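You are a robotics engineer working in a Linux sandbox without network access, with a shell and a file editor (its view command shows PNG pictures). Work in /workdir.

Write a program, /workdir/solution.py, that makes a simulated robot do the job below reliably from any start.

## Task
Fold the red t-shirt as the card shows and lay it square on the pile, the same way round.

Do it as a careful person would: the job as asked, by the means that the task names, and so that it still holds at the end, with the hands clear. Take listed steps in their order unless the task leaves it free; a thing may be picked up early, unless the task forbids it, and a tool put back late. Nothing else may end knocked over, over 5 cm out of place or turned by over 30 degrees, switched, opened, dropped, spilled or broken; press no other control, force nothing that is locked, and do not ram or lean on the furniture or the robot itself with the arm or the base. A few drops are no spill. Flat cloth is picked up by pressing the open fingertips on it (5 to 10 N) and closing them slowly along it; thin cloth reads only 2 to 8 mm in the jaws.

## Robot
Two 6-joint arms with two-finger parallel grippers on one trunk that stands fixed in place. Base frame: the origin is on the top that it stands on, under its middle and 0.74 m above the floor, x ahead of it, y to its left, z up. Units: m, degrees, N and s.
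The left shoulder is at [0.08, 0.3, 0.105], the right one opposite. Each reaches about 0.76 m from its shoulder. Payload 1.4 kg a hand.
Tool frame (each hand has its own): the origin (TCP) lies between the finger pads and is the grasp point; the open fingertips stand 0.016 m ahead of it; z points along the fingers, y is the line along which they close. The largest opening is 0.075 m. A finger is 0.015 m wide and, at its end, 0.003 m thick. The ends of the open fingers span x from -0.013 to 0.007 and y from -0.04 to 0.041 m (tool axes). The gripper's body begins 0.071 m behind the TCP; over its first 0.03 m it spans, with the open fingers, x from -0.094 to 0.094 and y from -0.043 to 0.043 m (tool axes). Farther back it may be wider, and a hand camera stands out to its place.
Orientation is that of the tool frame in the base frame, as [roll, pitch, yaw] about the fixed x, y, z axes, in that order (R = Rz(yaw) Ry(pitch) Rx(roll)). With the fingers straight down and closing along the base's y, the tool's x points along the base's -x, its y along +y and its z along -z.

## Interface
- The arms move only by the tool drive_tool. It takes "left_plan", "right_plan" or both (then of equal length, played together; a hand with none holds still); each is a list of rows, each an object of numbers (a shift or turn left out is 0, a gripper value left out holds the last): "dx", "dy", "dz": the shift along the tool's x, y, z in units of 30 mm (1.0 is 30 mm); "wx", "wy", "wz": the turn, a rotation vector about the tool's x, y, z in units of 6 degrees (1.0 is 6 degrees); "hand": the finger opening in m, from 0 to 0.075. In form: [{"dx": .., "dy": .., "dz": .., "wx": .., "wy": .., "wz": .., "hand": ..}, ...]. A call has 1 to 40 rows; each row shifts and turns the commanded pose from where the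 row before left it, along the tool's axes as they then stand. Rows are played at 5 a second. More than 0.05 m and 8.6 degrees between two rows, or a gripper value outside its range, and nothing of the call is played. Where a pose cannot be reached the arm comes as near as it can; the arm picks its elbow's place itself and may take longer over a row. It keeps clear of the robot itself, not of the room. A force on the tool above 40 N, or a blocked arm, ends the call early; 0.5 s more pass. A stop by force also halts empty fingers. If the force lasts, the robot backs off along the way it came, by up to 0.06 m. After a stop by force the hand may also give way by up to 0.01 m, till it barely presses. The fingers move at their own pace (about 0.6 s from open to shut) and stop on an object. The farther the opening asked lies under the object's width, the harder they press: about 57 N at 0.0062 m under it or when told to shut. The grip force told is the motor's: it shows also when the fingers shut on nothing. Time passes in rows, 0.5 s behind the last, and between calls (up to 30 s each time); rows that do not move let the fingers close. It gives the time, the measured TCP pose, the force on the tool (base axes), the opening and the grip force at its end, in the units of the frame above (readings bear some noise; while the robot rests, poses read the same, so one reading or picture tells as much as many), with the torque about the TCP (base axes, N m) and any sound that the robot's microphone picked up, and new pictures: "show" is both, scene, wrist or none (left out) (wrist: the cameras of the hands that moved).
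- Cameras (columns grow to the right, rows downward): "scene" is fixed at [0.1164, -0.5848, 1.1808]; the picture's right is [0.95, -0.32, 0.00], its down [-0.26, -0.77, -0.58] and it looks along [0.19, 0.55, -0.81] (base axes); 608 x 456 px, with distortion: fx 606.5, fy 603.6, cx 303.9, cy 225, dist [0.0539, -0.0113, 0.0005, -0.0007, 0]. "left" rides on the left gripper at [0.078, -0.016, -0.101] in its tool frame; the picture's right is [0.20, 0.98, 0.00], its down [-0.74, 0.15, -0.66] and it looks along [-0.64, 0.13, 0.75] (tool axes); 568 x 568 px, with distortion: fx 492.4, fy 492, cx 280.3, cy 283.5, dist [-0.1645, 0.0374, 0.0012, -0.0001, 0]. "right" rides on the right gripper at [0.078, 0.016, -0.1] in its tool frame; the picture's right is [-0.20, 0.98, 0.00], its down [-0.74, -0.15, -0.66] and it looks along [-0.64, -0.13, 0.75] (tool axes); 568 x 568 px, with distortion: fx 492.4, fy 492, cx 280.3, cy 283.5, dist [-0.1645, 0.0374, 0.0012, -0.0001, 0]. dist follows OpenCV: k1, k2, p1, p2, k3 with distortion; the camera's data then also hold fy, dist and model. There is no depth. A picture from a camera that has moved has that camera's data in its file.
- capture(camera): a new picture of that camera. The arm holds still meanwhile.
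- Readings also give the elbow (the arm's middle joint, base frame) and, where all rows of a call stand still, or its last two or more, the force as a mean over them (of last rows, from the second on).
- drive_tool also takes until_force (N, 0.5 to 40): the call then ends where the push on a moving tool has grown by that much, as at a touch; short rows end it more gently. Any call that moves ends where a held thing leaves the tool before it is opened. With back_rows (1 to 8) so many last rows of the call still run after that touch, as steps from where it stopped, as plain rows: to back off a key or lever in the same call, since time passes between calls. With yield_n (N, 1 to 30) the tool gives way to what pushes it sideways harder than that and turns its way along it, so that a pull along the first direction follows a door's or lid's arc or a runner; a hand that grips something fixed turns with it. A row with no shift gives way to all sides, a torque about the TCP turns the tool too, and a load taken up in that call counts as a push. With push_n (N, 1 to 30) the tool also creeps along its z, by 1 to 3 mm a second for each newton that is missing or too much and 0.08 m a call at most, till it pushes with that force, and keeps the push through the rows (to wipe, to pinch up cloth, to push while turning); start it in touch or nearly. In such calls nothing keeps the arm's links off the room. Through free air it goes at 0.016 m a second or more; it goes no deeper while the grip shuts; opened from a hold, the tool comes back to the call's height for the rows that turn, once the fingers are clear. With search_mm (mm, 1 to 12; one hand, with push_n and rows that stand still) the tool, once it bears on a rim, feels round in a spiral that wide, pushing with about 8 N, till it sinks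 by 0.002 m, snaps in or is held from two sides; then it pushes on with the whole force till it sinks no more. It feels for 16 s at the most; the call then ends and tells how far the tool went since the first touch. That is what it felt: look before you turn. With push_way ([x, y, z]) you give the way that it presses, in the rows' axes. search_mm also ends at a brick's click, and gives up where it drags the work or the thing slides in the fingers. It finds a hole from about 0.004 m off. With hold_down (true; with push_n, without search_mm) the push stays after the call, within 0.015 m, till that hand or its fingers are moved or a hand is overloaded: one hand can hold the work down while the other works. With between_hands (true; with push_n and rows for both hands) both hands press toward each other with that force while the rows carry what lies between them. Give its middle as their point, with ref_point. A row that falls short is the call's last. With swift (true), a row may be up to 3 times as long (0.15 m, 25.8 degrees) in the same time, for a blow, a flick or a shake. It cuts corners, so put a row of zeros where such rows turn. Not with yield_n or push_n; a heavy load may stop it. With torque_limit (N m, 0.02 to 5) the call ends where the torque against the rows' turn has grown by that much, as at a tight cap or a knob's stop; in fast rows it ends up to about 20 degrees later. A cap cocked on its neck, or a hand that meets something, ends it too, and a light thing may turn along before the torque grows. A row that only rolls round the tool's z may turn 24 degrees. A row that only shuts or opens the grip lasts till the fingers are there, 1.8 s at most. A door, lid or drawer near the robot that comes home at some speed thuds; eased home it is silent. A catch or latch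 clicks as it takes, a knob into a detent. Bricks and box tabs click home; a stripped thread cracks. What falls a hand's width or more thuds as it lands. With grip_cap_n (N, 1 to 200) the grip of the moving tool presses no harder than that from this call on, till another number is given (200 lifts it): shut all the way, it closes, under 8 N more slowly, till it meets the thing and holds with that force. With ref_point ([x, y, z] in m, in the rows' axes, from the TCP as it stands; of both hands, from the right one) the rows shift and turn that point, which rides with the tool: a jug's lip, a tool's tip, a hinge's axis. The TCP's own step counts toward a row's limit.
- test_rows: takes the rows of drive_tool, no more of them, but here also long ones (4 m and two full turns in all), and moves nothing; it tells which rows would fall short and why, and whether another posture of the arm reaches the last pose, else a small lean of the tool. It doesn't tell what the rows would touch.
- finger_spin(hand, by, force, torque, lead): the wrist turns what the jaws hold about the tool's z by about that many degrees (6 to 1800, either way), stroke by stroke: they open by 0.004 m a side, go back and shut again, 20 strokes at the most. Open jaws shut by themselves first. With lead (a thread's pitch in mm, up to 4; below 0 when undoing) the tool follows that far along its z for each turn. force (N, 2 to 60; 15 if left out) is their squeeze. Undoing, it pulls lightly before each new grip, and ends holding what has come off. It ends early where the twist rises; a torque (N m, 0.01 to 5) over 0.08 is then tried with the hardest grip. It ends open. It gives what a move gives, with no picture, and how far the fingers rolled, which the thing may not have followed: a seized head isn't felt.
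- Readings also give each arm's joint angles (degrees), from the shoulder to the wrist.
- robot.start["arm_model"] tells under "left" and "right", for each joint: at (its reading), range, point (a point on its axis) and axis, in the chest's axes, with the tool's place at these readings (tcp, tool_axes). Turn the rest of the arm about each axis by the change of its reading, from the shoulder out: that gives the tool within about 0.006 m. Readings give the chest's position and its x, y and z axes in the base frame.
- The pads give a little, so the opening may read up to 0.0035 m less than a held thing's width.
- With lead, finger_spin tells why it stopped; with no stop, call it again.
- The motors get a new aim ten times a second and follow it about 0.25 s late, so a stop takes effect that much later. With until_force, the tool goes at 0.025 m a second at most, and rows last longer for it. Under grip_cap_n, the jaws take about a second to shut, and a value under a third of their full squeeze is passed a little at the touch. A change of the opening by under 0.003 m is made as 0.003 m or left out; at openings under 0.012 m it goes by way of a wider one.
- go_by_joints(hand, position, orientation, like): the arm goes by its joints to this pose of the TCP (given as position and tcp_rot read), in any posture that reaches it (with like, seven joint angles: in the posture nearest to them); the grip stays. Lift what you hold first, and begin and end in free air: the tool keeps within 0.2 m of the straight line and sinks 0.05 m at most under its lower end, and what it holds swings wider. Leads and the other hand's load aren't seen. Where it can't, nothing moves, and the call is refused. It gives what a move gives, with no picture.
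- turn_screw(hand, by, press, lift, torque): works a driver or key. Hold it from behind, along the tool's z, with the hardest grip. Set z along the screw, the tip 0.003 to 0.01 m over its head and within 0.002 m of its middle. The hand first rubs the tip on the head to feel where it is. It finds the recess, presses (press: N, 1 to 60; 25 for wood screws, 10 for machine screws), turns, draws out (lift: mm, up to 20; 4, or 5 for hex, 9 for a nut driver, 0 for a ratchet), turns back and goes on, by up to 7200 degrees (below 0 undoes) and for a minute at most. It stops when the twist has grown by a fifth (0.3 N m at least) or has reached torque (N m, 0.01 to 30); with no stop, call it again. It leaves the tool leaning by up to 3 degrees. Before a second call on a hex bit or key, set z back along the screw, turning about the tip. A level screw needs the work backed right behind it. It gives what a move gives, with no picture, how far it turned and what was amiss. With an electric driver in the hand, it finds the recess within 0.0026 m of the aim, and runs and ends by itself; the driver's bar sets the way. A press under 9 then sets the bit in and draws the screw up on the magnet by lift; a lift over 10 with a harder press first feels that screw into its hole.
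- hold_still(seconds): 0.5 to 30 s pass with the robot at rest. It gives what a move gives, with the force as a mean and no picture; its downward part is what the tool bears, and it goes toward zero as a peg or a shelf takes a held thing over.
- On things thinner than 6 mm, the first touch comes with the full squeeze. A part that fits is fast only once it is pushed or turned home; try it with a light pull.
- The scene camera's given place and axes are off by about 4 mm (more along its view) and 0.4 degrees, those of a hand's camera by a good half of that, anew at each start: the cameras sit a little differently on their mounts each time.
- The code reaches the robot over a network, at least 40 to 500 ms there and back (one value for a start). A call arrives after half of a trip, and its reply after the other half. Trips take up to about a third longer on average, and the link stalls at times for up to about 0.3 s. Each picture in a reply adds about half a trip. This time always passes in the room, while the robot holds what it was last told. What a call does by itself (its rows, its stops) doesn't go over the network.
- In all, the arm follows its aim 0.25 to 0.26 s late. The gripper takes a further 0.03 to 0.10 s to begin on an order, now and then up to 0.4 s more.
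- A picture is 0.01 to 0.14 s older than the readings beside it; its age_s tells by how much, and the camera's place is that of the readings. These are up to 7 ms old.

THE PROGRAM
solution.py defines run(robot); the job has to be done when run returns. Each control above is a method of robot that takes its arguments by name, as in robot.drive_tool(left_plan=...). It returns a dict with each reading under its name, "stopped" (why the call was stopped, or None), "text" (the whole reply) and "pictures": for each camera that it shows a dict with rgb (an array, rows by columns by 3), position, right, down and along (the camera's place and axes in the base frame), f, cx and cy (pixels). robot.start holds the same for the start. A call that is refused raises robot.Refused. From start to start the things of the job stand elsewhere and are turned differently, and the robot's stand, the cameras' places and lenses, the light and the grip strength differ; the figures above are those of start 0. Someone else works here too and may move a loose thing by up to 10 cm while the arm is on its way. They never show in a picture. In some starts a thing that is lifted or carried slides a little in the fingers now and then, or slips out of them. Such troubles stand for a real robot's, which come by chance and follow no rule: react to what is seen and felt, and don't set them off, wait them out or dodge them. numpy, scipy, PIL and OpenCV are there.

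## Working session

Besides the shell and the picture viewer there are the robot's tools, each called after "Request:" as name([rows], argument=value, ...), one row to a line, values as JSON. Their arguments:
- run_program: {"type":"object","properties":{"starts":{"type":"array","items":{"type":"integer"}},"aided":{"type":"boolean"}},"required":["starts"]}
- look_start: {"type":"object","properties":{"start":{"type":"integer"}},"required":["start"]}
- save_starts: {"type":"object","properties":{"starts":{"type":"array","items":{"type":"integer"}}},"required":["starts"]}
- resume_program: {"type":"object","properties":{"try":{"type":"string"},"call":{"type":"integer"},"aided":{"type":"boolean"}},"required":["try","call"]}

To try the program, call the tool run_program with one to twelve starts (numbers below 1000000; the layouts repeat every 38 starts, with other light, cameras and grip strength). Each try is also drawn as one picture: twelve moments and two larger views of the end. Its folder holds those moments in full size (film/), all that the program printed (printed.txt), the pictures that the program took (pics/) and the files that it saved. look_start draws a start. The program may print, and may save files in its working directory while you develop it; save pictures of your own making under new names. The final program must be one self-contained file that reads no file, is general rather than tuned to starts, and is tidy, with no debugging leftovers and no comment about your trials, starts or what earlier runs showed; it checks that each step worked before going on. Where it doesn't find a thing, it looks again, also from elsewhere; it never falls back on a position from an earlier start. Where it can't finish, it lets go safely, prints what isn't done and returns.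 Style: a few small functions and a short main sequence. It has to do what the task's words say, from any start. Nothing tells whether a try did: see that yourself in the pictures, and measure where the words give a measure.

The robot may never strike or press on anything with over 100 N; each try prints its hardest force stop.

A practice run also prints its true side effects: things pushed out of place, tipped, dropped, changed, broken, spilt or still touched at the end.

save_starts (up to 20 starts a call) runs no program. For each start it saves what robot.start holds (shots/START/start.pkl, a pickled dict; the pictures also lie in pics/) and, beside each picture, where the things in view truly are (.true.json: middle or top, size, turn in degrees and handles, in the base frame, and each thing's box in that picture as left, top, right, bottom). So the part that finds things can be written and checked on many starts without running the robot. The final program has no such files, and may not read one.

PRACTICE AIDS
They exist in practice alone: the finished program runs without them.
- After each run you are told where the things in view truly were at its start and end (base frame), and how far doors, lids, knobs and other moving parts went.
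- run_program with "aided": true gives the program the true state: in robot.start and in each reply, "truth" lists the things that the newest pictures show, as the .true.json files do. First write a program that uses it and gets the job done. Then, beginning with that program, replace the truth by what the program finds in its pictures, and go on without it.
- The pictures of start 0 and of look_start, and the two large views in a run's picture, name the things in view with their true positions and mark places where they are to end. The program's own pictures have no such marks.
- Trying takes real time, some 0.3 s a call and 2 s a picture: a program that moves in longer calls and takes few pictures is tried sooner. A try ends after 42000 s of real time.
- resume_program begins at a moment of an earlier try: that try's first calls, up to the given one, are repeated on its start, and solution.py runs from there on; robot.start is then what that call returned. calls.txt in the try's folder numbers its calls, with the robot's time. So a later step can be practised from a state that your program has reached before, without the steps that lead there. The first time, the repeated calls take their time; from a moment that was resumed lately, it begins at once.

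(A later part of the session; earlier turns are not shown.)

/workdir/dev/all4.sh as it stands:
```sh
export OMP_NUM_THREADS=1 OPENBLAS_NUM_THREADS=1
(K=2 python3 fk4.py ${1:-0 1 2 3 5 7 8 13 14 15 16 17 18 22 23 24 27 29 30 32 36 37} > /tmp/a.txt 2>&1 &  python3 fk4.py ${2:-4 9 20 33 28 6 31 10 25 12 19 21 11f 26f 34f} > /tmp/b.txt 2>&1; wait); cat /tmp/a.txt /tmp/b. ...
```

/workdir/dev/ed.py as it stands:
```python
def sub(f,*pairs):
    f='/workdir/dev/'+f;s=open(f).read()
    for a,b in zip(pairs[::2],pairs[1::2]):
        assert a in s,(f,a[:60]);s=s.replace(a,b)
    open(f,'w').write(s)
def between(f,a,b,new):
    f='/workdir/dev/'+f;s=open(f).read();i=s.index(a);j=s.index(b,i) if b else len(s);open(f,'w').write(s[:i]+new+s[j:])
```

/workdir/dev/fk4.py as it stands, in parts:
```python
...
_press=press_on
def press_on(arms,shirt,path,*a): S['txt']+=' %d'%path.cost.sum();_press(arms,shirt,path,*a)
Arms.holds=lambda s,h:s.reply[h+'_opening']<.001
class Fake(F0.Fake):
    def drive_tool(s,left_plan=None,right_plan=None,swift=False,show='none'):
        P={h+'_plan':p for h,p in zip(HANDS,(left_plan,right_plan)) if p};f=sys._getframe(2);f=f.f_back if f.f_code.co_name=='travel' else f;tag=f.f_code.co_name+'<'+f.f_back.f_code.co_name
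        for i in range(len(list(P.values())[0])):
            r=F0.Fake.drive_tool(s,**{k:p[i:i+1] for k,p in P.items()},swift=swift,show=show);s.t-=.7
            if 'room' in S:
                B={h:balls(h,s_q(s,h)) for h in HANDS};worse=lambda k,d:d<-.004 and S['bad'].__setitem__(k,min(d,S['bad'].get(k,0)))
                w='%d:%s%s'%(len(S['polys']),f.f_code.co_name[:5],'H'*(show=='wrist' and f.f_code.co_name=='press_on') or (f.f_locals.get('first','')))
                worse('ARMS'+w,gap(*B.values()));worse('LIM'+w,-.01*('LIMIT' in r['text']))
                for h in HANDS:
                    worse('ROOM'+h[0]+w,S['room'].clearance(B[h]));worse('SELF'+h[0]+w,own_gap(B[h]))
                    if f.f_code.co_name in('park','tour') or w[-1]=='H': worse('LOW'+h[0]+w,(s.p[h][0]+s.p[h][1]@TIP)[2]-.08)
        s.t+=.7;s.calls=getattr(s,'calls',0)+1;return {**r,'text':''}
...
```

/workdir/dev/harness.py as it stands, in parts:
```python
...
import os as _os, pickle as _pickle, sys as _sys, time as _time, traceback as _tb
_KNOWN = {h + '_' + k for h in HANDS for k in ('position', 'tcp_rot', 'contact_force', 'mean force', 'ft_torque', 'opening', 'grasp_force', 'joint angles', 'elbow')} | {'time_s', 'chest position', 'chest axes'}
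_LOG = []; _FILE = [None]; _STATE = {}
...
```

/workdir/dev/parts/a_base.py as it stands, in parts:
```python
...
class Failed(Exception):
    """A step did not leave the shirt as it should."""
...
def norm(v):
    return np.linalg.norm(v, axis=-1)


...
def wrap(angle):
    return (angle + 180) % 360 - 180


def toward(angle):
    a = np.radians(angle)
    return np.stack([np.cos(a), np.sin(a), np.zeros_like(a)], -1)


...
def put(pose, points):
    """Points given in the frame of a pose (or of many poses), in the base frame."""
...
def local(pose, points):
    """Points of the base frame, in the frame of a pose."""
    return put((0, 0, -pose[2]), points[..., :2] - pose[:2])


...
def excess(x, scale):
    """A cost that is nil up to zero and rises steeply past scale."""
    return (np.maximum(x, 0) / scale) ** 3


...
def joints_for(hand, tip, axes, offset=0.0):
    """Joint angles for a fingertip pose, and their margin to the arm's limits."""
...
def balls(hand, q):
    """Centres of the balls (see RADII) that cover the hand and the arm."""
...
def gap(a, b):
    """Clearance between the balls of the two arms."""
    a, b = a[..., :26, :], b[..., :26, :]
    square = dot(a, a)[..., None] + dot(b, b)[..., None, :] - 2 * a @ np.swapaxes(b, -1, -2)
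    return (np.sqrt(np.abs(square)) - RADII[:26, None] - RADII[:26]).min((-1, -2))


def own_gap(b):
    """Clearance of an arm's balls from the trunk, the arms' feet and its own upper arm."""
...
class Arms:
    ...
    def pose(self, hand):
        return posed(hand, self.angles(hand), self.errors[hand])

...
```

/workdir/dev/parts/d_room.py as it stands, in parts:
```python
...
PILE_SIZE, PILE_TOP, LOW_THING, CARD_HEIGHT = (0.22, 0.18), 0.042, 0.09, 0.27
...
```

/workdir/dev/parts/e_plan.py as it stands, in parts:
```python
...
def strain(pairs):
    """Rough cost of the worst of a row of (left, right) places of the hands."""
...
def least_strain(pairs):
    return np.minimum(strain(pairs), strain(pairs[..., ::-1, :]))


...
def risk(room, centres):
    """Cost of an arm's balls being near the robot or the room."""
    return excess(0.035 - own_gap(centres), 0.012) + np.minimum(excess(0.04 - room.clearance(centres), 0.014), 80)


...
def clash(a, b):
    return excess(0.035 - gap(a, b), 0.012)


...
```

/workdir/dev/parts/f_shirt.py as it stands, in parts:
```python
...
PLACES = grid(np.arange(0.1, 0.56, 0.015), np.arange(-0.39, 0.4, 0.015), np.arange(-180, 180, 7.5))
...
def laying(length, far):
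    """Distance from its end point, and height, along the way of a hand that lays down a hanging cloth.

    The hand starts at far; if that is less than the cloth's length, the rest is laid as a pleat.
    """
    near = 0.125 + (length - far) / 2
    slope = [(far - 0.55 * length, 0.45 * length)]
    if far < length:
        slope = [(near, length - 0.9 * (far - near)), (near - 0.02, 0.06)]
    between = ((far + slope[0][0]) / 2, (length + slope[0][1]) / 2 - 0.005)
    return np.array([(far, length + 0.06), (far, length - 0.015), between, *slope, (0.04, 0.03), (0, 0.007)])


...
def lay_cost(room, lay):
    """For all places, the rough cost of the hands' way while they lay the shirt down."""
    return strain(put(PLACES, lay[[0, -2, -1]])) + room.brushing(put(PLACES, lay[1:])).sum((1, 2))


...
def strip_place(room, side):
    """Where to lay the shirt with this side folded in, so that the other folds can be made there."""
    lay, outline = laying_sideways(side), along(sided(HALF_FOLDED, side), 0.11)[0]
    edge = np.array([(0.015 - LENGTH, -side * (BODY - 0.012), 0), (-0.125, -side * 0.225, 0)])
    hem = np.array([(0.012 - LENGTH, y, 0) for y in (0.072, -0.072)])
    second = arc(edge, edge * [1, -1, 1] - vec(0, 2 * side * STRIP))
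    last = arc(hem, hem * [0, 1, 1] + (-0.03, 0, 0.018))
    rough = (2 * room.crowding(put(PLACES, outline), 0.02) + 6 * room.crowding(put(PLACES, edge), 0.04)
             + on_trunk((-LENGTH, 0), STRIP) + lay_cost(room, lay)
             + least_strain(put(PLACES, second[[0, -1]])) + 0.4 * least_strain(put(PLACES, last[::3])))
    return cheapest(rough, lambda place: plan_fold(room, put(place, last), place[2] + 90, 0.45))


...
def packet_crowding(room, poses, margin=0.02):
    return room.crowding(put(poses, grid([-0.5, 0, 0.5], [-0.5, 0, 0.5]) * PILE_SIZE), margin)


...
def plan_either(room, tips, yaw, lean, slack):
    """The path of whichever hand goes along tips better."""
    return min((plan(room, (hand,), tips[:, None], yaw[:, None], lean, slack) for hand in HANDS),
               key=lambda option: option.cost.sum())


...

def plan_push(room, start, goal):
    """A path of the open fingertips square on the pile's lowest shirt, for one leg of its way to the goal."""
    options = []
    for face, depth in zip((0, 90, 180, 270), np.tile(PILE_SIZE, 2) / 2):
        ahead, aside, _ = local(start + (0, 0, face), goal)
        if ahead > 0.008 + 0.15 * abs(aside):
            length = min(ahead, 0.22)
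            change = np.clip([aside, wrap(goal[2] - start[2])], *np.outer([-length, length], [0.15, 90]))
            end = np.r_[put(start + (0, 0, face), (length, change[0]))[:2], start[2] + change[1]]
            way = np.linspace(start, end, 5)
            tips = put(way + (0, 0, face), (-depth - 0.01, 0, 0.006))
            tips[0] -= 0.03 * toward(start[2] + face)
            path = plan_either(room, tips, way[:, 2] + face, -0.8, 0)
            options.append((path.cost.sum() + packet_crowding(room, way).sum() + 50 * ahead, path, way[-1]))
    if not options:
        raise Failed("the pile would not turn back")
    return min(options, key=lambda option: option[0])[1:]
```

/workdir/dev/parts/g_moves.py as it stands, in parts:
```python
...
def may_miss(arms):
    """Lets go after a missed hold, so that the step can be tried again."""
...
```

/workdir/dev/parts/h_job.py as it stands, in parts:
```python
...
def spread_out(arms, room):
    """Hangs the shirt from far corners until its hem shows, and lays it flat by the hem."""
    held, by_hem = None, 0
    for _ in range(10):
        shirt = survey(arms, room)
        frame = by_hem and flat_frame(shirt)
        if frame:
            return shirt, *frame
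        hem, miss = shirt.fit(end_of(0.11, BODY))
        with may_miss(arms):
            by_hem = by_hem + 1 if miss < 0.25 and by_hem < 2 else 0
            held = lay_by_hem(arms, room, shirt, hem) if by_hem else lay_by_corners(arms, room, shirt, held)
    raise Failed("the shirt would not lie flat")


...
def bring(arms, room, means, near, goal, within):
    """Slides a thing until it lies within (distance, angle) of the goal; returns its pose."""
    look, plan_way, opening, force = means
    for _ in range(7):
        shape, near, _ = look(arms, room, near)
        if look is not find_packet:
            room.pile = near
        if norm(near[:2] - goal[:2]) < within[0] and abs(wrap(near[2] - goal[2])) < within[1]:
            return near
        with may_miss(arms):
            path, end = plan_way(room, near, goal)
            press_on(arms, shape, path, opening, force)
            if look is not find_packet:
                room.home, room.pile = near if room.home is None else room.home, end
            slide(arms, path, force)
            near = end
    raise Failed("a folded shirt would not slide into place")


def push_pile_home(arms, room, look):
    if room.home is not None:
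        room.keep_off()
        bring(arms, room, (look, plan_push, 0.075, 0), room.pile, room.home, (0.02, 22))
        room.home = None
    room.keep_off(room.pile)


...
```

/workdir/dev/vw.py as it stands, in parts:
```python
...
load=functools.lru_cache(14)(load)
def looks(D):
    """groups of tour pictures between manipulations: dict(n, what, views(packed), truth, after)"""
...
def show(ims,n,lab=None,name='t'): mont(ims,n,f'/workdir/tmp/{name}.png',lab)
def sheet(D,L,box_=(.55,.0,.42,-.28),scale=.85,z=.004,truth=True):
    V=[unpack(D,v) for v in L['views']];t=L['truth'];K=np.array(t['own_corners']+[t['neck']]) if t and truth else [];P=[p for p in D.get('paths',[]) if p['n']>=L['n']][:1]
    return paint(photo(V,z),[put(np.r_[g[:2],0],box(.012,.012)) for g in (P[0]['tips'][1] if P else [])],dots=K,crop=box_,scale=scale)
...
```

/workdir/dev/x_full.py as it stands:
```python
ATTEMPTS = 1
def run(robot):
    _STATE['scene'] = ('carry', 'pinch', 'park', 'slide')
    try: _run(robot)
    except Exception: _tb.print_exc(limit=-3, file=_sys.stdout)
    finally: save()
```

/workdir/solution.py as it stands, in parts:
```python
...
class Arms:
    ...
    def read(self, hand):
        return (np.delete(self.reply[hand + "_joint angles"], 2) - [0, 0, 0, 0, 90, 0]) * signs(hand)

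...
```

```bash
cd /workdir/dev; python - <<'E'
from ed import *
between('parts/f_shirt.py','def plan_push',None,'''def push_legs(room, start, goal, most):
    """The cost and the (path, end) of each of the best few pushes that take the pile toward the goal."""
    best = excess(norm((goal - start)[:2]) - 0.012, 0.008) + excess(abs(wrap(goal[2] - start[2])) - 12, 4), []
    for face, depth in zip((0, 90, 180, 270), np.tile(PILE_SIZE, 2) / 2):
        ahead, aside, _ = local(start + (0, 0, face), goal)
        if ahead > 0.008 and most:
            length = min(ahead, 0.22)
            change = np.clip([aside, wrap(goal[2] - start[2])], *np.outer([-length, length], [0.2, 90]))
            end = np.r_[put(start + (0, 0, face), (length, change[0]))[:2], start[2] + change[1]]
            way = np.linspace(start, end, 5)
            tips = put(way + (0, 0, face), (-depth - 0.01, 0, 0.006))
            tips[0] -= 0.03 * toward(start[2] + face)
            path = plan_either(room, tips, way[:, 2] + face, -0.8, 0)
            onward, legs = push_legs(room, end, goal, most - 1)
            cost = 2 + path.cost.sum() + packet_crowding(room, way).sum() + onward + 20 * ahead * most
            best = min(best, (cost, [(path, end)] + legs), key=lambda option: option[0])
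    return best


def plan_push(room, start, goal):
    """A path of the open fingertips square on the pile's lowest shirt, or none if no push would help."""
    legs = push_legs(room, start, goal, 4)[1]
    return legs[0] if legs else (None, start)
''')
sub('parts/h_job.py','''        with may_miss(arms):
            path, end = plan_way(room, near, goal)
            press_on(''','''        path, end = plan_way(room, near, goal)
        if path is None:
            return near
        with may_miss(arms):
            press_on(''','''room.pile, room.home, (0.02, 22))
''','''room.pile, room.home, (0.015, 12))
        if norm((room.pile - room.home)[:2]) > 0.045 or abs(wrap(room.pile[2] - room.home[2])) > 28:
            raise Failed("the pile is not back in its place")
''')
sub('fk4.py',"f=sys._getframe(2);f=f.f_back if f.f_code.co_name=='travel' else f;","f=sys._getframe(3);f=f.f_back if f.f_code.co_name=='travel' else f;")
E
time bash all4.sh "0 3 13 1 37 30" "34f 33 28 19 11f 6"
```

```text
== 0 13 12 L0.41 20 21 1 18 0 0T0.15 9F 2 | SELFr0:carry6 -16 | ARMS5:press -7
== 3 9 11 L0.41 8 7 2 47 0 1T0.38 11F 14 4 4 | SELFl5:press -20 | SELFl5:pinch -20 | SELFl5:carry2 -5 | ROOMl8:press -6 | ROOMl8:pinch -6
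== 13 7 10 L0.41 9 9 1 13 0 1T0.33 18F 13 1 1 | ROOMl8:press -6 | ROOMl8:pinch -6
== 1 17 7 L0.36 16 16 1 15 0 0T0.24 18F 8 2 | SELFr0:carry6 -16 | ROOMl8:press -6 | ROOMl8:pinch -6
== 37 12 10 L0.41 13 13 0 28 0 0T0.24 8F 2 10 | SELFr0:carry6 -15 | ROOMr5:press -9 | ROOMr5:pinch -9
== 30 17 7 L0.36 24 24 1 30 0 0T0.15 8F 1 | SELFr0:carry6 -16 | SELFl5:press -6 | SELFl5:pinch -6
== 34f 8 11 L0.41 4 1 15 0 0T0.39 4F 2 253 7 | ROOMr9:press -40 | ROOMr9:slide -40
== 33 9 19 L0.37 4 3 1 14 0 0T0.20 8F 2 | ROOMl0:carry6 -25
== 28 16 13 L0.36 28 26 7 25 0 0T0.08 10F 2 | SELFr0:carry6 -9 | ARMS1:let_g -28
== 19 18 7 L0.36 47 49 1 32 0 0T0.18 10F 2 | ARMS5:press -14 | SELFl5:press -8 | SELFl5:pinch -8 | SELFl5:carry2 -4
== 11f 8 12 L0.41 11 1 17 0 1T0.45 29F 3 2
== 6 11 15 L0.36 15 14 1 13 0 0T0.13 18F 1 2 | SELFl1:carry6 -12 | ROOMl8:press -6 | ROOMl8:pinch -6
real	2m44.635s
user	5m2.596s
sys	0m18.085s
```

```bash
cd /workdir/dev; python - <<'E'
from ed import *
sub('parts/f_shirt.py','''    slope = [(far - 0.55 * length, 0.45 * length)]
''','''    slope = [(far - share * length, (0.98 - 0.96 * share) * length) for share in (0.55, 0.72)]
''','''strain(put(PLACES, lay[[0, -2, -1]]))''','''strain(put(PLACES, lay[[0, -3, -1]]))''')
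sub('fk4.py',"S['txt']+=' %d'%path.cost.sum();","S['txt']+=' %d'%path.cost.sum();os.environ.get('V') and path.cost.sum()>30 and print(path.hands,path.cost.round(),path.tips[[1,-3]].round(2).tolist(),[(joints_for(h,path.tips[1,i],path.axes[1,i])[0].round(),own_gap(balls(h,joints_for(h,path.tips[1,i],path.axes[1,i])[0])).round(3)) for i,h in enumerate(path.hands)]);")
E
(V=1 K=2 python fk4.py 3 19 0 > /tmp/a.txt &  V=1 python fk4.py 34f 33 26f; wait; cat /tmp/a.txt) | cut -c1-400; python -c "
import cv2,numpy as np
a,b=cv2.imread('/workdir/tmp/t.png'),cv2.imread('/workdir/tmp/t2.png');cv2.imwrite('/workdir/tmp/t.png',np.vstack([a,b])[:,:1100])"
```

```text
== 34f ('right',) [ 64. 146.  33.   8.   2.   1.   1.   0.] [[[0.51, -0.26, 0.01]], [[0.31, -0.4, 0.01]]] [(array([  4.,  36.,  81.,  47.,  10., -30.]), np.float64(0.196))]
The shirt is folded and lies on the pile.
   t 364 calls 170 cpu 26 |  9 11 L0.41 5 1 15 0 0T0.39 4F 2 253 7 | ROOMr9:press -40 | ROOMr9:slide -40
== 33 The shirt is folded and lies on the pile.
   t 360 calls 170 cpu 25 |  10 9 L0.37 4 3 1 14 0 0T0.20 8F 2
== 26f The shirt is folded and lies on the pile.
   t 379 calls 170 cpu 28 |  8 10 L0.41 4 4 13 0 0T0.46 3F 2 6 2 | SELFl0:press -4 | SELFl0:pinch -4
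== 3 ('left', 'right') [ 2. 38.  0.  0.  0.  0.  2.  2.  2.  0.] [[[0.12, -0.08, 0.0], [0.25, -0.16, 0.0]], [[0.31, 0.25, 0.02], [0.44, 0.18, 0.02]]] [(array([-81.,  26.,  96.,  49.,  10., -50.]), np.float64(-0.005)), (array([ 17.,  20., 116.,  61.,  18.,  44.]), np.float64(0.113))]
The shirt is folded and lies on the pile.
   t 409 calls 188 cpu 28 |  9 11 L0.41 8 7 2 47 0 1T0.38 11F 14 4 4 | SELFl5:press -20 | SELFl5:pinch -20 | SELFl5:carry2 -5 | ROOMl8:press -6 | ROOMl8:pinch -6
== 19 ('left', 'right') [ 0.  1.  0.  1.  1.  0.  0.  0.  0.  1. 14. 25.  4.] [[[0.48, 0.07, 0.0], [0.24, -0.05, 0.0]], [[0.27, 0.27, 0.01], [0.09, -0.04, 0.01]]] [(array([-29.,  44.,  68.,  56.,  11., -43.]), np.float64(0.191)), (array([ 53.,  10., 118.,  42.,  -8.,  37.]), np.float64(0.081))]
('left', 'right') [ 0.  0.  0.  1.  1.  1.  0.  0.  0.  1. 15. 26.  4.] [[[0.43, 0.17, 0.0], [0.23, -0.12, 0.0]], [[0.27, 0.27, 0.01], [0.09, -0.04, 0.01]]] [(array([-29.,  29.,  95.,  56.,   7.,  91.]), np.float64(0.191)), (array([ 46.,  -1., 131.,  39.,  -0.,   1.]), np.float64(0.044))]
('left', 'right') [ 3. 19.  1.  0.  0.  0.  2.  4.  3.  1.] [[[0.09, -0.08, 0.0], [0.22, -0.16, 0.0]], [[0.28, 0.25, 0.02], [0.41, 0.18, 0.02]]] [(array([-79.,  31.,  90.,  59.,  -1., -64.]), np.float64(0.008)), (array([ 15.,  24., 119.,  65.,  25.,  39.]), np.float64(0.086))]
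The shirt is folded and lies on the pile.
   t 359 calls 170 cpu 26 |  20 7 L0.36 47 49 1 32 0 0T0.18 10F 2 | ARMS5:press -14 | SELFl5:press -8 | SELFl5:pinch -8 | SELFl5:carry2 -4
== 0 The shirt is folded and lies on the pile.
   t 359 calls 170 cpu 25 |  7 10 L0.36 20 21 1 18 0 0T0.15 9F 2 | ARMS5:press -7
```

View /workdir/tmp/t.png

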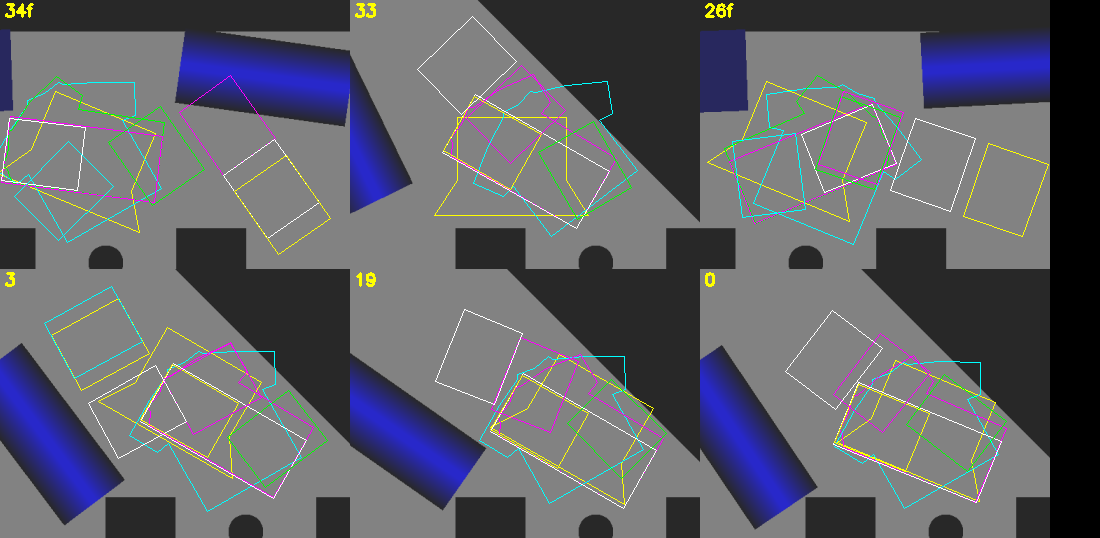

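```bash
cd /workdir/dev; python - <<'E'
from ed import *
between('parts/f_shirt.py','def push_legs',None,'''def pushes(room, start, goal):
    """Yields cost, path and end of each push, square on the pile's lowest shirt, that brings it nearer the goal."""
    for face, depth in zip((0, 90, 180, 270), np.tile(PILE_SIZE, 2) / 2):
        ahead, aside, _ = local(start + (0, 0, face), goal)
        for length in {min(ahead, 0.22), min(ahead, 0.11)} if ahead > 0.008 else ():
            change = np.clip([aside, wrap(goal[2] - start[2])], *np.outer([-length, length], [0.2, 90]))
            end = np.r_[put(start + (0, 0, face), (length, change[0]))[:2], start[2] + change[1]]
            way = np.linspace(start, end, 5)
            tips = put(way + (0, 0, face), (-depth - 0.01, 0, 0.006))
            tips[0] -= 0.03 * toward(start[2] + face)
            path = plan_either(room, tips, way[:, 2] + face, -0.8, 0)
            yield 3 + path.cost.sum() + packet_crowding(room, way).sum(), path, end


def plan_push(room, start, goal):
    """Path and end of the first of the pushes that best take the pile to the goal; no path if none would help."""
    def amiss(pose):
        return excess(norm((goal - pose)[:2]) - 0.012, 0.008) + excess(abs(wrap(goal[2] - pose[2])) - 12, 4)

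    best, ways = (amiss(start), (None, start)), [(0, start, None)]
    for _ in range(5):
        ways = [(so_far + cost, end, first or (path, end)) for so_far, pose, first in ways if so_far + 3 < best[0]
                for cost, path, end in pushes(room, pose, goal)]
        ways = sorted(ways, key=lambda way: way[0] + 100 * norm((goal - way[1])[:2]))[:4]
        best = min([best] + [(cost + amiss(end), first) for cost, end, first in ways], key=lambda option: option[0])
    return best[1]
''')
sub('parts/e_plan.py','excess(0.035 - own_gap(centres), 0.012)','excess(0.035 - own_gap(centres), 0.009)','excess(0.035 - gap(a, b), 0.012)','excess(0.035 - gap(a, b), 0.011)')
sub('parts/f_shirt.py','0.4 * least_strain(put(PLACES, last[::3])))','0.7 * least_strain(put(PLACES, last[::3])))','place[2] + 90, 0.45))','place[2] + 90, 0.45), tries=14)')
sub('parts/h_job.py','    for _ in range(7):\n        shape, near','    for _ in range(9):\n        shape, near')
E
time bash all4.sh "0 3 13 37 30 7 1" "34f 28 19 11f 6 10"
```

```text
== 0 7 10 L0.36 20 20 1 22 0 0T0.15 8F 2
== 3 8 12 L0.41 10 9 1 12 0 1T0.38 11F 14 5 3 | ROOMl8:press -6 | ROOMl8:pinch -6
== 13 7 11 L0.41 12 12 1 14 0 1T0.33 14F 13 1 1
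== 37 13 13 L0.41 21 21 1 22 0 0T0.24 8F 2 3 2
== 30 39 9 L0.36 32 33 1 36 0 0T0.15 8F 1 | ARMS5:press -8
== 7 8 12 L0.41 11 10 1 16 0 4T0.23 9F 2
== 1 10 13 L0.36 12 11 1 37 0 0T0.24 15F 8 2
== 34f 9 11 L0.41 11 1 10 0 0T0.39 4F 7 5 47
== 28 6 11 L0.36 47 48 1 27 0 0T0.08 10F 2
== 19 13 9 L0.37 29 30 1 42 0 0T0.19 10F 2
== 11f 7 8 L0.36 8 1 22 0 1T0.45 29F 3 2 | ROOMl1:press -6 | ROOMl1:pinch -6
== 6 10 19 L0.36 20 20 1 24 0 0T0.13 15F 1 2
== 10 7 9 L0.36 60 60 1 27 0 0T0.06 8F 2
real	3m45.555s
user	6m24.087s
sys	0m24.337s
```

```bash
cd /workdir/dev; cat parts/*.py harness.py x_log.py x_full.py > ../solution.py; python -c "import ast;ast.parse(open('/workdir/solution.py').read())"; cp -r parts old1/parts_035; df -h /workdir | tail -1
```

```text
/dev/vda        252G  8.6G   73G  11% /
```

Request:
run_program(starts=[114,117,120,121,125,127,130,133,134,142,148,151], aided=true)

```text
start 114: the program ran to its end; ended at 360 s after 151 calls; force stops 0; side effects: none; picture: runs/035_start114/film.png
truly, at the start (base frame, m): red t-shirt middle [0.271, 0.147, 0.028], its own corners (two of the hem, then the upper outer ends) [[0.318, 0.102, 0.002], [0.333, 0.192, 0.002], [0.318, 0.231, 0.001], [0.272, 0.053, 0.001]], the middle of its top edge [0.191, 0.211, 0.002], 20% lying open; folded blue t-shirt middle [0.485, 0.324, 0.031], turned 52.0 degrees; folded yellow t-shirt middle [0.477, 0.335, 0.01], turned 49.0 degrees; folding card middle [0.271, 0.591, 0.133], turned 34.0 degrees
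truly, at the end (base frame, m): red t-shirt middle [0.219, -0.005, 0.009], its own corners (two of the hem, then the upper outer ends) [[0.269, 0.099, 0.016], [0.258, 0.122, 0.013], [0.433, -0.069, 0.003], [0.14, -0.019, 0.013]], the middle of its top edge [0.216, -0.17, 0.005], 59% lying open; folded blue t-shirt middle [0.485, 0.324, 0.031], turned 52.0 degrees; folding card middle [0.271, 0.591, 0.133], turned 34.0 degrees; folded yellow t-shirt middle [0.477, 0.335, 0.01], turned 49.0 degrees
#72 ['let_go', 'hang_and_lay'] right hand out of reach, approached as far as the arm can: row 1 (row 1: the arm can't take that pose from this posture; short by 0.0 m and 3.0 degree
#138 ['let_go', 'hang_and_lay'] right hand out of reach, approached as far as the arm can: row 1 (row 1: the arm can't take that pose from this posture; short by 0.0 m and 3.0 degree
Letting go: the first side is not folded in straight
Not done: the shirt does not lie neatly folded on the pile.

start 117: the program ran to its end; ended at 726 s after 280 calls; force stops 1, the hardest at 42 N; side effects: none; picture: runs/035_start117/film.png
truly, at the start (base frame, m): red t-shirt middle [0.344, 0.15, 0.028], its own corners (two of the hem, then the upper outer ends) [[0.389, 0.102, 0.002], [0.409, 0.192, 0.002], [0.397, 0.231, 0.001], [0.34, 0.057, 0.001]], the middle of its top edge [0.269, 0.219, 0.002], 21% lying open; folded blue t-shirt middle [0.57, 0.436, 0.031], turned 29.0 degrees; folded yellow t-shirt middle [0.573, 0.448, 0.01], turned 26.0 degrees; folding card middle [0.28, 0.578, 0.133], turned 37.0 degrees
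truly, at the end (base frame, m): red t-shirt middle [0.224, -0.073, 0.031], its own corners (two of the hem, then the upper outer ends) [[0.21, -0.17, 0.008], [0.286, -0.011, 0.002], [0.156, -0.084, 0.001], [0.206, -0.076, 0.019]], the middle of its top edge [0.175, -0.057, 0.024], 16% lying open; folded blue t-shirt middle [0.463, 0.361, 0.031], turned 24.0 degrees; folding card middle [0.28, 0.578, 0.133], turned 37.0 degrees; folded yellow t-shirt middle [0.453, 0.346, 0.01], turned 24.0 degrees
Letting go: the shirt's front is not on top
Not done: the shirt does not lie neatly folded on the pile.
#276 ['slide', 'bring'] stopped in row 14 (left hand): the force on the tool passed its limit at 42 N (the readings are from after the stop); the commanded pose is now the me
Not done: the pile is not back in its place; stopped in row 14 (left hand): the force on the tool passed its limit at 42 N (the readings are from after the stop); the commanded pose is now the measured one

start 120: the program ran to its end; ended at 661 s after 289 calls; force stops 0; side effects: none; picture: runs/035_start120/film.png
truly, at the start (base frame, m): red t-shirt middle [0.206, 0.139, 0.028], its own corners (two of the hem, then the upper outer ends) [[0.246, 0.087, 0.002], [0.274, 0.175, 0.002], [0.265, 0.215, 0.001], [0.193, 0.046, 0.001]], the middle of its top edge [0.137, 0.214, 0.002], 21% lying open; folded blue t-shirt middle [0.472, 0.217, 0.031], turned 26.0 degrees; folded yellow t-shirt middle [0.474, 0.228, 0.01], turned 23.0 degrees; folding card middle [0.322, 0.592, 0.133], turned 30.0 degrees
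truly, at the end (base frame, m): red t-shirt middle [0.195, 0.126, 0.013], its own corners (two of the hem, then the upper outer ends) [[0.043, -0.116, 0.007], [0.223, 0.088, 0.013], [0.311, 0.331, 0.013], [0.316, 0.068, 0.004]], the middle of its top edge [0.264, 0.237, 0.002], 32% lying open; folded blue t-shirt middle [0.473, 0.217, 0.031], turned 26.0 degrees; folded yellow t-shirt middle [0.474, 0.228, 0.01], turned 23.0 degrees; folding card middle [0.322, 0.592, 0.133], turned 30.0 degrees
Looking again: the shirt's edge is not where it should be
Looking again: the shirt's edge is not where it should be
#196 ['carry', 'hang_and_lay'] right hand out of reach, approached as far as the arm can: row 6 (row 6: joint 4 at its end (1 is at the shoulder); short by 0.009 m and 3.0 degrees)
#197 ['carry', 'hang_and_lay'] right hand out of reach, approached as far as the arm can: row 1 (row 1: joint 4 at its end (1 is at the shoulder); short by 0.037 m and 7.0 degrees)
#198 ['carry', 'hang_and_lay'] right hand out of reach, approached as far as the arm can: row 1 (row 1: joint 4 at its end (1 is at the shoulder); short by 0.048 m and 9.0 degrees)
Letting go: the shirt would not lie flat
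Not done: the shirt does not lie neatly folded on the pile.

start 121: the program ran to its end; ended at 157 s after 67 calls; force stops 0; side effects: none; picture: runs/035_start121/film.png
truly, at the start (base frame, m): red t-shirt middle [0.363, 0.13, 0.028], its own corners (two of the hem, then the upper outer ends) [[0.384, 0.068, 0.002], [0.44, 0.14, 0.002], [0.446, 0.181, 0.001], [0.319, 0.048, 0.001]], the middle of its top edge [0.325, 0.225, 0.002], 21% lying open; folded blue t-shirt middle [0.622, 0.33, 0.031], turned 41.0 degrees; folded yellow t-shirt middle [0.624, 0.346, 0.01], turned 39.0 degrees; folding card middle [0.316, 0.602, 0.133], turned 64.0 degrees
truly, at the end (base frame, m): red t-shirt middle [0.363, 0.13, 0.028], its own corners (two of the hem, then the upper outer ends) [[0.384, 0.068, 0.002], [0.44, 0.14, 0.002], [0.446, 0.181, 0.001], [0.319, 0.048, 0.001]], the middle of its top edge [0.325, 0.225, 0.002], 21% lying open; folding card middle [0.316, 0.602, 0.133], turned 64.0 degrees; folded blue t-shirt middle [0.622, 0.33, 0.031], turned 41.0 degrees; folded yellow t-shirt middle [0.624, 0.346, 0.01], turned 39.0 degrees
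Letting go: a shirt was not found
Not done: the shirt does not lie neatly folded on the pile.

start 125: the program ran to its end; ended at 194 s after 83 calls; force stops 1, the hardest at 40 N; side effects: none; picture: runs/035_start125/film.png
truly, at the start (base frame, m): red t-shirt middle [0.224, -0.164, 0.028], its own corners (two of the hem, then the upper outer ends) [[0.159, -0.154, 0.002], [0.198, -0.237, 0.002], [0.232, -0.26, 0.001], [0.17, -0.088, 0.001]], the middle of its top edge [0.325, -0.172, 0.002], 20% lying open; wash basket middle [0.545, 0.37, 0.043], turned -88.0 degrees; folding card middle [0.471, -0.475, 0.133], turned -93.0 degrees; folded blue t-shirt middle [0.189, -0.544, 0.031], turned -115.0 degrees; folded yellow t-shirt middle [0.193, -0.55, 0.01], turned -118.0 degrees
truly, at the end (base frame, m): red t-shirt middle [0.364, 0.184, 0.021], its own corners (two of the hem, then the upper outer ends) [[0.571, 0.233, 0.002], [0.393, -0.029, 0.005], [0.217, 0.056, 0.001], [0.436, 0.293, 0.04]], the middle of its top edge [0.38, 0.144, 0.015], 51% lying open; folded blue t-shirt middle [0.189, -0.544, 0.031], turned -115.0 degrees; folding card middle [0.471, -0.475, 0.133], turned -93.0 degrees; folded yellow t-shirt middle [0.193, -0.55, 0.01], turned -118.0 degrees; wash basket middle [0.517, 0.41, 0.043], turned -91.0 degrees
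, tilt: [-25.8, 67.9]
#47 ['park', 'tour'] head pan, tilt: [-25.8, 67.9]
#48 ['tour', 'wide_views'] head pan, tilt: [-25.8, 67.9]
#49 ['tour', 'wide_views'] head pan, tilt: [-25.8, 67.9]
#50 ['tour', 'wide_views'] head pan, tilt: [-25.8, 67.9]
#51 ['park', 'tour'] head pan, tilt: [-25.8, 67.9]
#52 ['press_on', 'pinch'] head pan, tilt: [-25.8, 67.9]
#53 ['press_on', 'pinch'] head pan, tilt: [-25.8, 67.9]
#54 ['pinch', 'hang_and_lay'] head pan, tilt: [-25.8, 67.9]
#55 ['carry', 'hang_and_lay'] head pan, tilt: [-25.8, 67.9]
#56 ['tighten', 'hang_and_lay'] head pan, tilt: [-25.8, 67.9]
#57 ['tighten', 'hang_and_lay'] head pan, tilt: [-25.8, 67.9]
#58 ['tighten', 'hang_and_lay'] head pan, tilt: [-25.8, 67.9]
#59 ['tighten', 'hang_and_lay'] head pan, tilt: [-25.8, 67.9]
#60 ['tighten', 'hang_and_lay'] head pan, tilt: [-25.8, 67.9]
#61 ['tighten', 'hang_and_lay'] head pan, tilt: [-25.8, 67.9]
#62 ['tighten', 'hang_and_lay'] head pan, tilt: [-25.8, 67.9]
#63 ['tighten', 'hang_and_lay'] head pan, tilt: [-25.8, 67.9]
#64 ['tighten', 'hang_and_lay'] head pan, tilt: [-25.8, 67.9]
#65 ['tighten', 'hang_and_lay'] head pan, tilt: [-25.8, 67.9]
#66 ['tighten', 'hang_and_lay'] head pan, tilt: [-25.8, 67.9]
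#67 ['tighten', 'hang_and_lay'] head pan, tilt: [-25.8, 67.9]
#68 ['tighten', 'hang_and_lay'] head pan, tilt: [-25.8, 67.9]
#69 ['tighten', 'hang_and_lay'] head pan, tilt: [-25.8, 67.9]
#70 ['tighten', 'hang_and_lay'] head pan, tilt: [-25.8, 67.9]
#71 ['tighten', 'hang_and_lay'] head pan, tilt: [-25.8, 67.9]
#72 ['tighten', 'hang_and_lay'] head pan, tilt: [-25.8, 67.9]
#73 ['tighten', 'hang_and_lay'] head pan, tilt: [-25.8, 67.9]
#74 ['tighten', 'hang_and_lay'] head pan, tilt: [-25.8, 67.9]
#75 ['tighten', 'hang_and_lay'] head pan, tilt: [-25.8, 67.9]
#76 ['carry', 'hang_and_lay'] head pan, tilt: [-25.8, 67.9]
#77 ['carry', 'hang_and_lay'] head pan, tilt: [-25.8, 67.9]
#78 ['carry', 'hang_and_lay'] head pan, tilt: [-25.8, 67.9]
#79 ['let_go', 'hang_and_lay'] head pan, tilt: [-25.8, 67.9] stopped in row 1 (left hand): the force on the tool passed its limit at 40 N (the readings are from after the stop); the commanded pose is now the mea
Letting go: stopped in row 1 (left hand): the force on the tool passed its limit at 40 N (the readings are from after the stop); the commanded pose is now the measured one
#80 ['put_down', 'run'] head pan, tilt: [-25.8, 67.9]
#81 ['park', 'put_down'] head pan, tilt: [-25.8, 67.9]
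Not done: the shirt does not lie neatly folded on the pile.

start 127: the program ran to its end; ended at 400 s after 185 calls; force stops 0; side effects: none; picture: runs/035_start127/film.png
truly, at the start (base frame, m): red t-shirt middle [0.286, 0.159, 0.028], its own corners (two of the hem, then the upper outer ends) [[0.294, 0.094, 0.002], [0.363, 0.155, 0.002], [0.376, 0.193, 0.001], [0.228, 0.086, 0.001]], the middle of its top edge [0.265, 0.259, 0.002], 20% lying open; folded blue t-shirt middle [0.585, 0.397, 0.031], turned 29.0 degrees; folded yellow t-shirt middle [0.588, 0.409, 0.01], turned 26.0 degrees; folding card middle [0.42, 0.69, 0.133], turned 41.0 degrees
truly, at the end (base frame, m): red t-shirt middle [0.251, 0.112, 0.007], its own corners (two of the hem, then the upper outer ends) [[0.2, -0.103, 0.011], [0.148, -0.075, 0.007], [0.35, 0.207, 0.009], [0.283, 0.181, 0.032]], the middle of its top edge [0.323, 0.299, 0.007], 54% lying open; folded blue t-shirt middle [0.585, 0.397, 0.031], turned 29.0 degrees; folded yellow t-shirt middle [0.588, 0.409, 0.01], turned 26.0 degrees
#179 ['press_on', 'pinch'] left hand out of reach, approached as far as the arm can: row 2 (row 2: the arm would meet the other arm; short by 0.009 m and 12.0 degrees) right hand out of reach, approached as far as the arm can: row 2 (row 2: the arm would meet the other arm; short by 0.013 m and 4.0 degrees)
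#180 ['press_on', 'pinch'] left hand out of reach, approached as far as the arm can: row 1 (row 1: the arm would meet the other arm; short by 0.019 m and 23.0 degrees) right hand out of reach, approached as far as the arm can: row 1 (row 1: the arm would meet the other arm; short by 0.013 m and 8.0 degrees)
Letting go: row 1 steps farther than a row can; nothing moved
Not done: the shirt does not lie neatly folded on the pile.

start 130: the program ran to its end; ended at 634 s after 269 calls; force stops 0; side effects: none; picture: runs/035_start130/film.png
truly, at the start (base frame, m): red t-shirt middle [0.309, 0.195, 0.028], its own corners (two of the hem, then the upper outer ends) [[0.361, 0.155, 0.002], [0.366, 0.247, 0.002], [0.347, 0.284, 0.001], [0.321, 0.102, 0.001]], the middle of its top edge [0.223, 0.25, 0.002], 21% lying open; folded blue t-shirt middle [0.448, 0.417, 0.031], turned 45.0 degrees; folded yellow t-shirt middle [0.446, 0.431, 0.01], turned 42.0 degrees; folding card middle [0.297, 0.652, 0.133], turned 40.0 degrees
truly, at the end (base frame, m): red t-shirt middle [0.284, 0.103, 0.007], its own corners (two of the hem, then the upper outer ends) [[0.175, -0.021, 0.046], [0.287, -0.066, 0.002], [0.494, 0.126, 0.006], [0.362, 0.182, 0.015]], the middle of its top edge [0.312, 0.306, 0.007], 63% lying open; folded blue t-shirt middle [0.448, 0.417, 0.031], turned 45.0 degrees; folded yellow t-shirt middle [0.446, 0.431, 0.01], turned 42.0 degrees; folding card middle [0.297, 0.652, 0.133], turned 40.0 degrees
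Looking again: the shirt's edge is not where it should be
Looking again: the shirt's edge is not where it should be
Looking again: the shirt's edge is not where it should be
Looking again: the shirt's edge is not where it should be
Looking again: the shirt's edge is not where it should be
Letting go: the first side would not fold in evenly
Not done: the shirt does not lie neatly folded on the pile.

start 133: the program ran to its end; ended at 625 s after 289 calls; force stops 0; side effects: none; picture: runs/035_start133/film.png
truly, at the start (base frame, m): red t-shirt middle [0.218, 0.129, 0.028], its own corners (two of the hem, then the upper outer ends) [[0.239, 0.067, 0.002], [0.295, 0.139, 0.002], [0.3, 0.18, 0.001], [0.175, 0.046, 0.001]], the middle of its top edge [0.179, 0.223, 0.002], 20% lying open; folded blue t-shirt middle [0.499, 0.333, 0.031], turned 68.0 degrees; folded yellow t-shirt middle [0.493, 0.344, 0.01], turned 65.0 degrees; folding card middle [0.292, 0.575, 0.133], turned 55.0 degrees
truly, at the end (base frame, m): red t-shirt middle [0.204, 0.045, 0.013], its own corners (two of the hem, then the upper outer ends) [[0.246, 0.088, 0.028], [0.317, 0.28, 0.014], [0.27, -0.043, 0.008], [0.247, -0.098, 0.001]], the middle of its top edge [0.079, -0.049, 0.006], 35% lying open; folding card middle [0.292, 0.575, 0.133], turned 55.0 degrees; folded blue t-shirt middle [0.513, 0.337, 0.031], turned 62.0 degrees; folded yellow t-shirt middle [0.496, 0.346, 0.01], turned 65.0 degrees
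#127 ['let_go', 'hang_and_lay'] left hand out of reach, approached as far as the arm can: row 1 (row 1: the arm can't take that pose from this posture; short by 0.0 m and 4.0 degrees
#149 ['let_go', 'hang_and_lay'] left hand out of reach, approached as far as the arm can: row 1 (row 1: the arm can't take that pose from this posture; short by 0.0 m and 3.0 degrees
Letting go: the shirt would not lie flat
Not done: the shirt does not lie neatly folded on the pile.

start 134: the program ran to its end; ended at 643 s after 241 calls; force stops 0; side effects: none; picture: runs/035_start134/film.png
truly, at the start (base frame, m): red t-shirt middle [0.283, 0.213, 0.028], its own corners (two of the hem, then the upper outer ends) [[0.323, 0.161, 0.002], [0.353, 0.248, 0.002], [0.345, 0.288, 0.001], [0.269, 0.121, 0.001]], the middle of its top edge [0.216, 0.29, 0.002], 20% lying open; folded blue t-shirt middle [0.558, 0.541, 0.031], turned 72.0 degrees; folded yellow t-shirt middle [0.553, 0.554, 0.01], turned 70.0 degrees; folding card middle [0.28, 0.715, 0.133], turned 49.0 degrees
truly, at the end (base frame, m): red t-shirt middle [0.278, 0.175, 0.006], its own corners (two of the hem, then the upper outer ends) [[0.274, -0.067, 0.002], [0.145, 0.012, 0.006], [0.335, 0.268, 0.013], [0.48, 0.159, 0.001]], the middle of its top edge [0.346, 0.357, 0.002], 71% lying open; folding card middle [0.28, 0.715, 0.133], turned 49.0 degrees; folded blue t-shirt middle [0.558, 0.541, 0.031], turned 72.0 degrees
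Letting go: the first side would not fold in evenly
Not done: the shirt does not lie neatly folded on the pile.

start 142: the program ran to its end; ended at 185 s after 82 calls; force stops 1, the hardest at 58 N; side effects: none; picture: runs/035_start142/film.png
truly, at the start (base frame, m): red t-shirt middle [0.227, 0.023, 0.028], its own corners (two of the hem, then the upper outer ends) [[0.252, -0.038, 0.002], [0.303, 0.038, 0.002], [0.305, 0.079, 0.001], [0.189, -0.063, 0.001]], the middle of its top edge [0.182, 0.114, 0.002], 21% lying open; folded blue t-shirt middle [0.393, 0.276, 0.031], turned 68.0 degrees; folded yellow t-shirt middle [0.386, 0.288, 0.01], turned 65.0 degrees; folding card middle [0.314, 0.612, 0.133], turned 47.0 degrees
truly, at the end (base frame, m): red t-shirt middle [0.205, 0.1, 0.015], its own corners (two of the hem, then the upper outer ends) [[0.317, -0.031, 0.012], [0.313, 0.165, 0.011], [0.306, 0.286, 0.061], [0.101, -0.117, 0.003]], the middle of its top edge [0.276, 0.066, 0.002], 42% lying open; folded blue t-shirt middle [0.393, 0.277, 0.031], turned 68.0 degrees; folded yellow t-shirt middle [0.386, 0.288, 0.01], turned 65.0 degrees; folding card middle [0.314, 0.612, 0.133], turned 47.0 degrees
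#78 ['carry', 'hang_and_lay'] stopped in row 20 (left hand): the force on the tool passed its limit at 58 N (the readings are from after the stop); the commanded pose is now the me
Letting go: stopped in row 20 (left hand): the force on the tool passed its limit at 58 N (the readings are from after the stop); the commanded pose is now the measured one
Not done: the shirt does not lie neatly folded on the pile.

start 148: the program ran to its end; ended at 722 s after 286 calls; force stops 0; side effects: none; picture: runs/035_start148/film.png
truly, at the start (base frame, m): red t-shirt middle [0.214, -0.082, 0.028], its own corners (two of the hem, then the upper outer ends) [[0.158, -0.047, 0.002], [0.161, -0.139, 0.002], [0.182, -0.174, 0.001], [0.195, 0.009, 0.001]], the middle of its top edge [0.304, -0.131, 0.002], 21% lying open; folding card middle [0.529, -0.455, 0.133], turned -98.0 degrees; wash basket middle [0.545, 0.42, 0.043], turned -88.0 degrees; folded blue t-shirt middle [0.165, -0.505, 0.031], turned -55.0 degrees; folded yellow t-shirt middle [0.176, -0.508, 0.01], turned -58.0 degrees
truly, at the end (base frame, m): red t-shirt middle [0.151, -0.513, 0.054], its own corners (two of the hem, then the upper outer ends) [[0.177, -0.412, 0.045], [0.249, -0.518, 0.052], [0.149, -0.454, 0.066], [0.18, -0.492, 0.048]], the middle of its top edge [0.236, -0.451, 0.044], 29% lying open; folded blue t-shirt middle [0.158, -0.518, 0.031], turned -57.0 degrees; folded yellow t-shirt middle [0.172, -0.516, 0.01], turned -60.0 degrees; folding card middle [0.537, -0.457, 0.133], turned -99.0 degrees; wash basket middle [0.545, 0.42, 0.043], turned -88.0 degrees
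The shirt is folded and lies on the pile.

start 151: the program ran to its end; ended at 576 s after 233 calls; force stops 0; side effects: none; picture: runs/035_start151/film.png
truly, at the start (base frame, m): red t-shirt middle [0.282, 0.188, 0.028], its own corners (two of the hem, then the upper outer ends) [[0.291, 0.123, 0.002], [0.36, 0.184, 0.002], [0.372, 0.222, 0.001], [0.224, 0.115, 0.001]], the middle of its top edge [0.262, 0.288, 0.002], 20% lying open; folded blue t-shirt middle [0.588, 0.329, 0.031], turned 63.0 degrees; folded yellow t-shirt middle [0.579, 0.339, 0.01], turned 60.0 degrees; folding card middle [0.362, 0.585, 0.133], turned 33.0 degrees
truly, at the end (base frame, m): red t-shirt middle [0.287, 0.109, 0.005], its own corners (two of the hem, then the upper outer ends) [[0.246, -0.136, 0.002], [0.132, -0.035, 0.006], [0.371, 0.211, 0.008], [0.508, 0.069, 0.003]], the middle of its top edge [0.383, 0.28, 0.002], 72% lying open; folding card middle [0.362, 0.585, 0.133], turned 33.0 degrees; folded blue t-shirt middle [0.588, 0.329, 0.031], turned 63.0 degrees; folded yellow t-shirt middle [0.579, 0.339, 0.01], turned 60.0 degrees
Letting go: the first side would not fold in evenly
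Not done: the shirt does not lie neatly folded on the pile.
```

```bash
cd /workdir/dev; sed -i "s/'chest axes'}/'chest axes', 'head pan, tilt'}/" harness.py; cat > t29.py <<'E'
from vw import *
no=int(sys.argv[1]);ims=[];lab=[];n=int(sys.argv[2])
for a in sys.argv[3:]:
    s=int(a.split(':')[0]);D=load(f'{no:03d}_start{s}');Ls=looks(D)
    ks=list(map(int,a.split(':')[1].split(','))) if ':' in a else range(1,len(Ls))
    for i in ks:
        ims.append(sheet(D,Ls[i],box_=(.6,-.02,.44,-.3),scale=.72));lab.append('%d/%d %s'%(s,i,Ls[i]['after'][:8]))
show(ims,n,lab)
E
python t29.py 35 7 114 117 120 127
```

```text
(no output)
```

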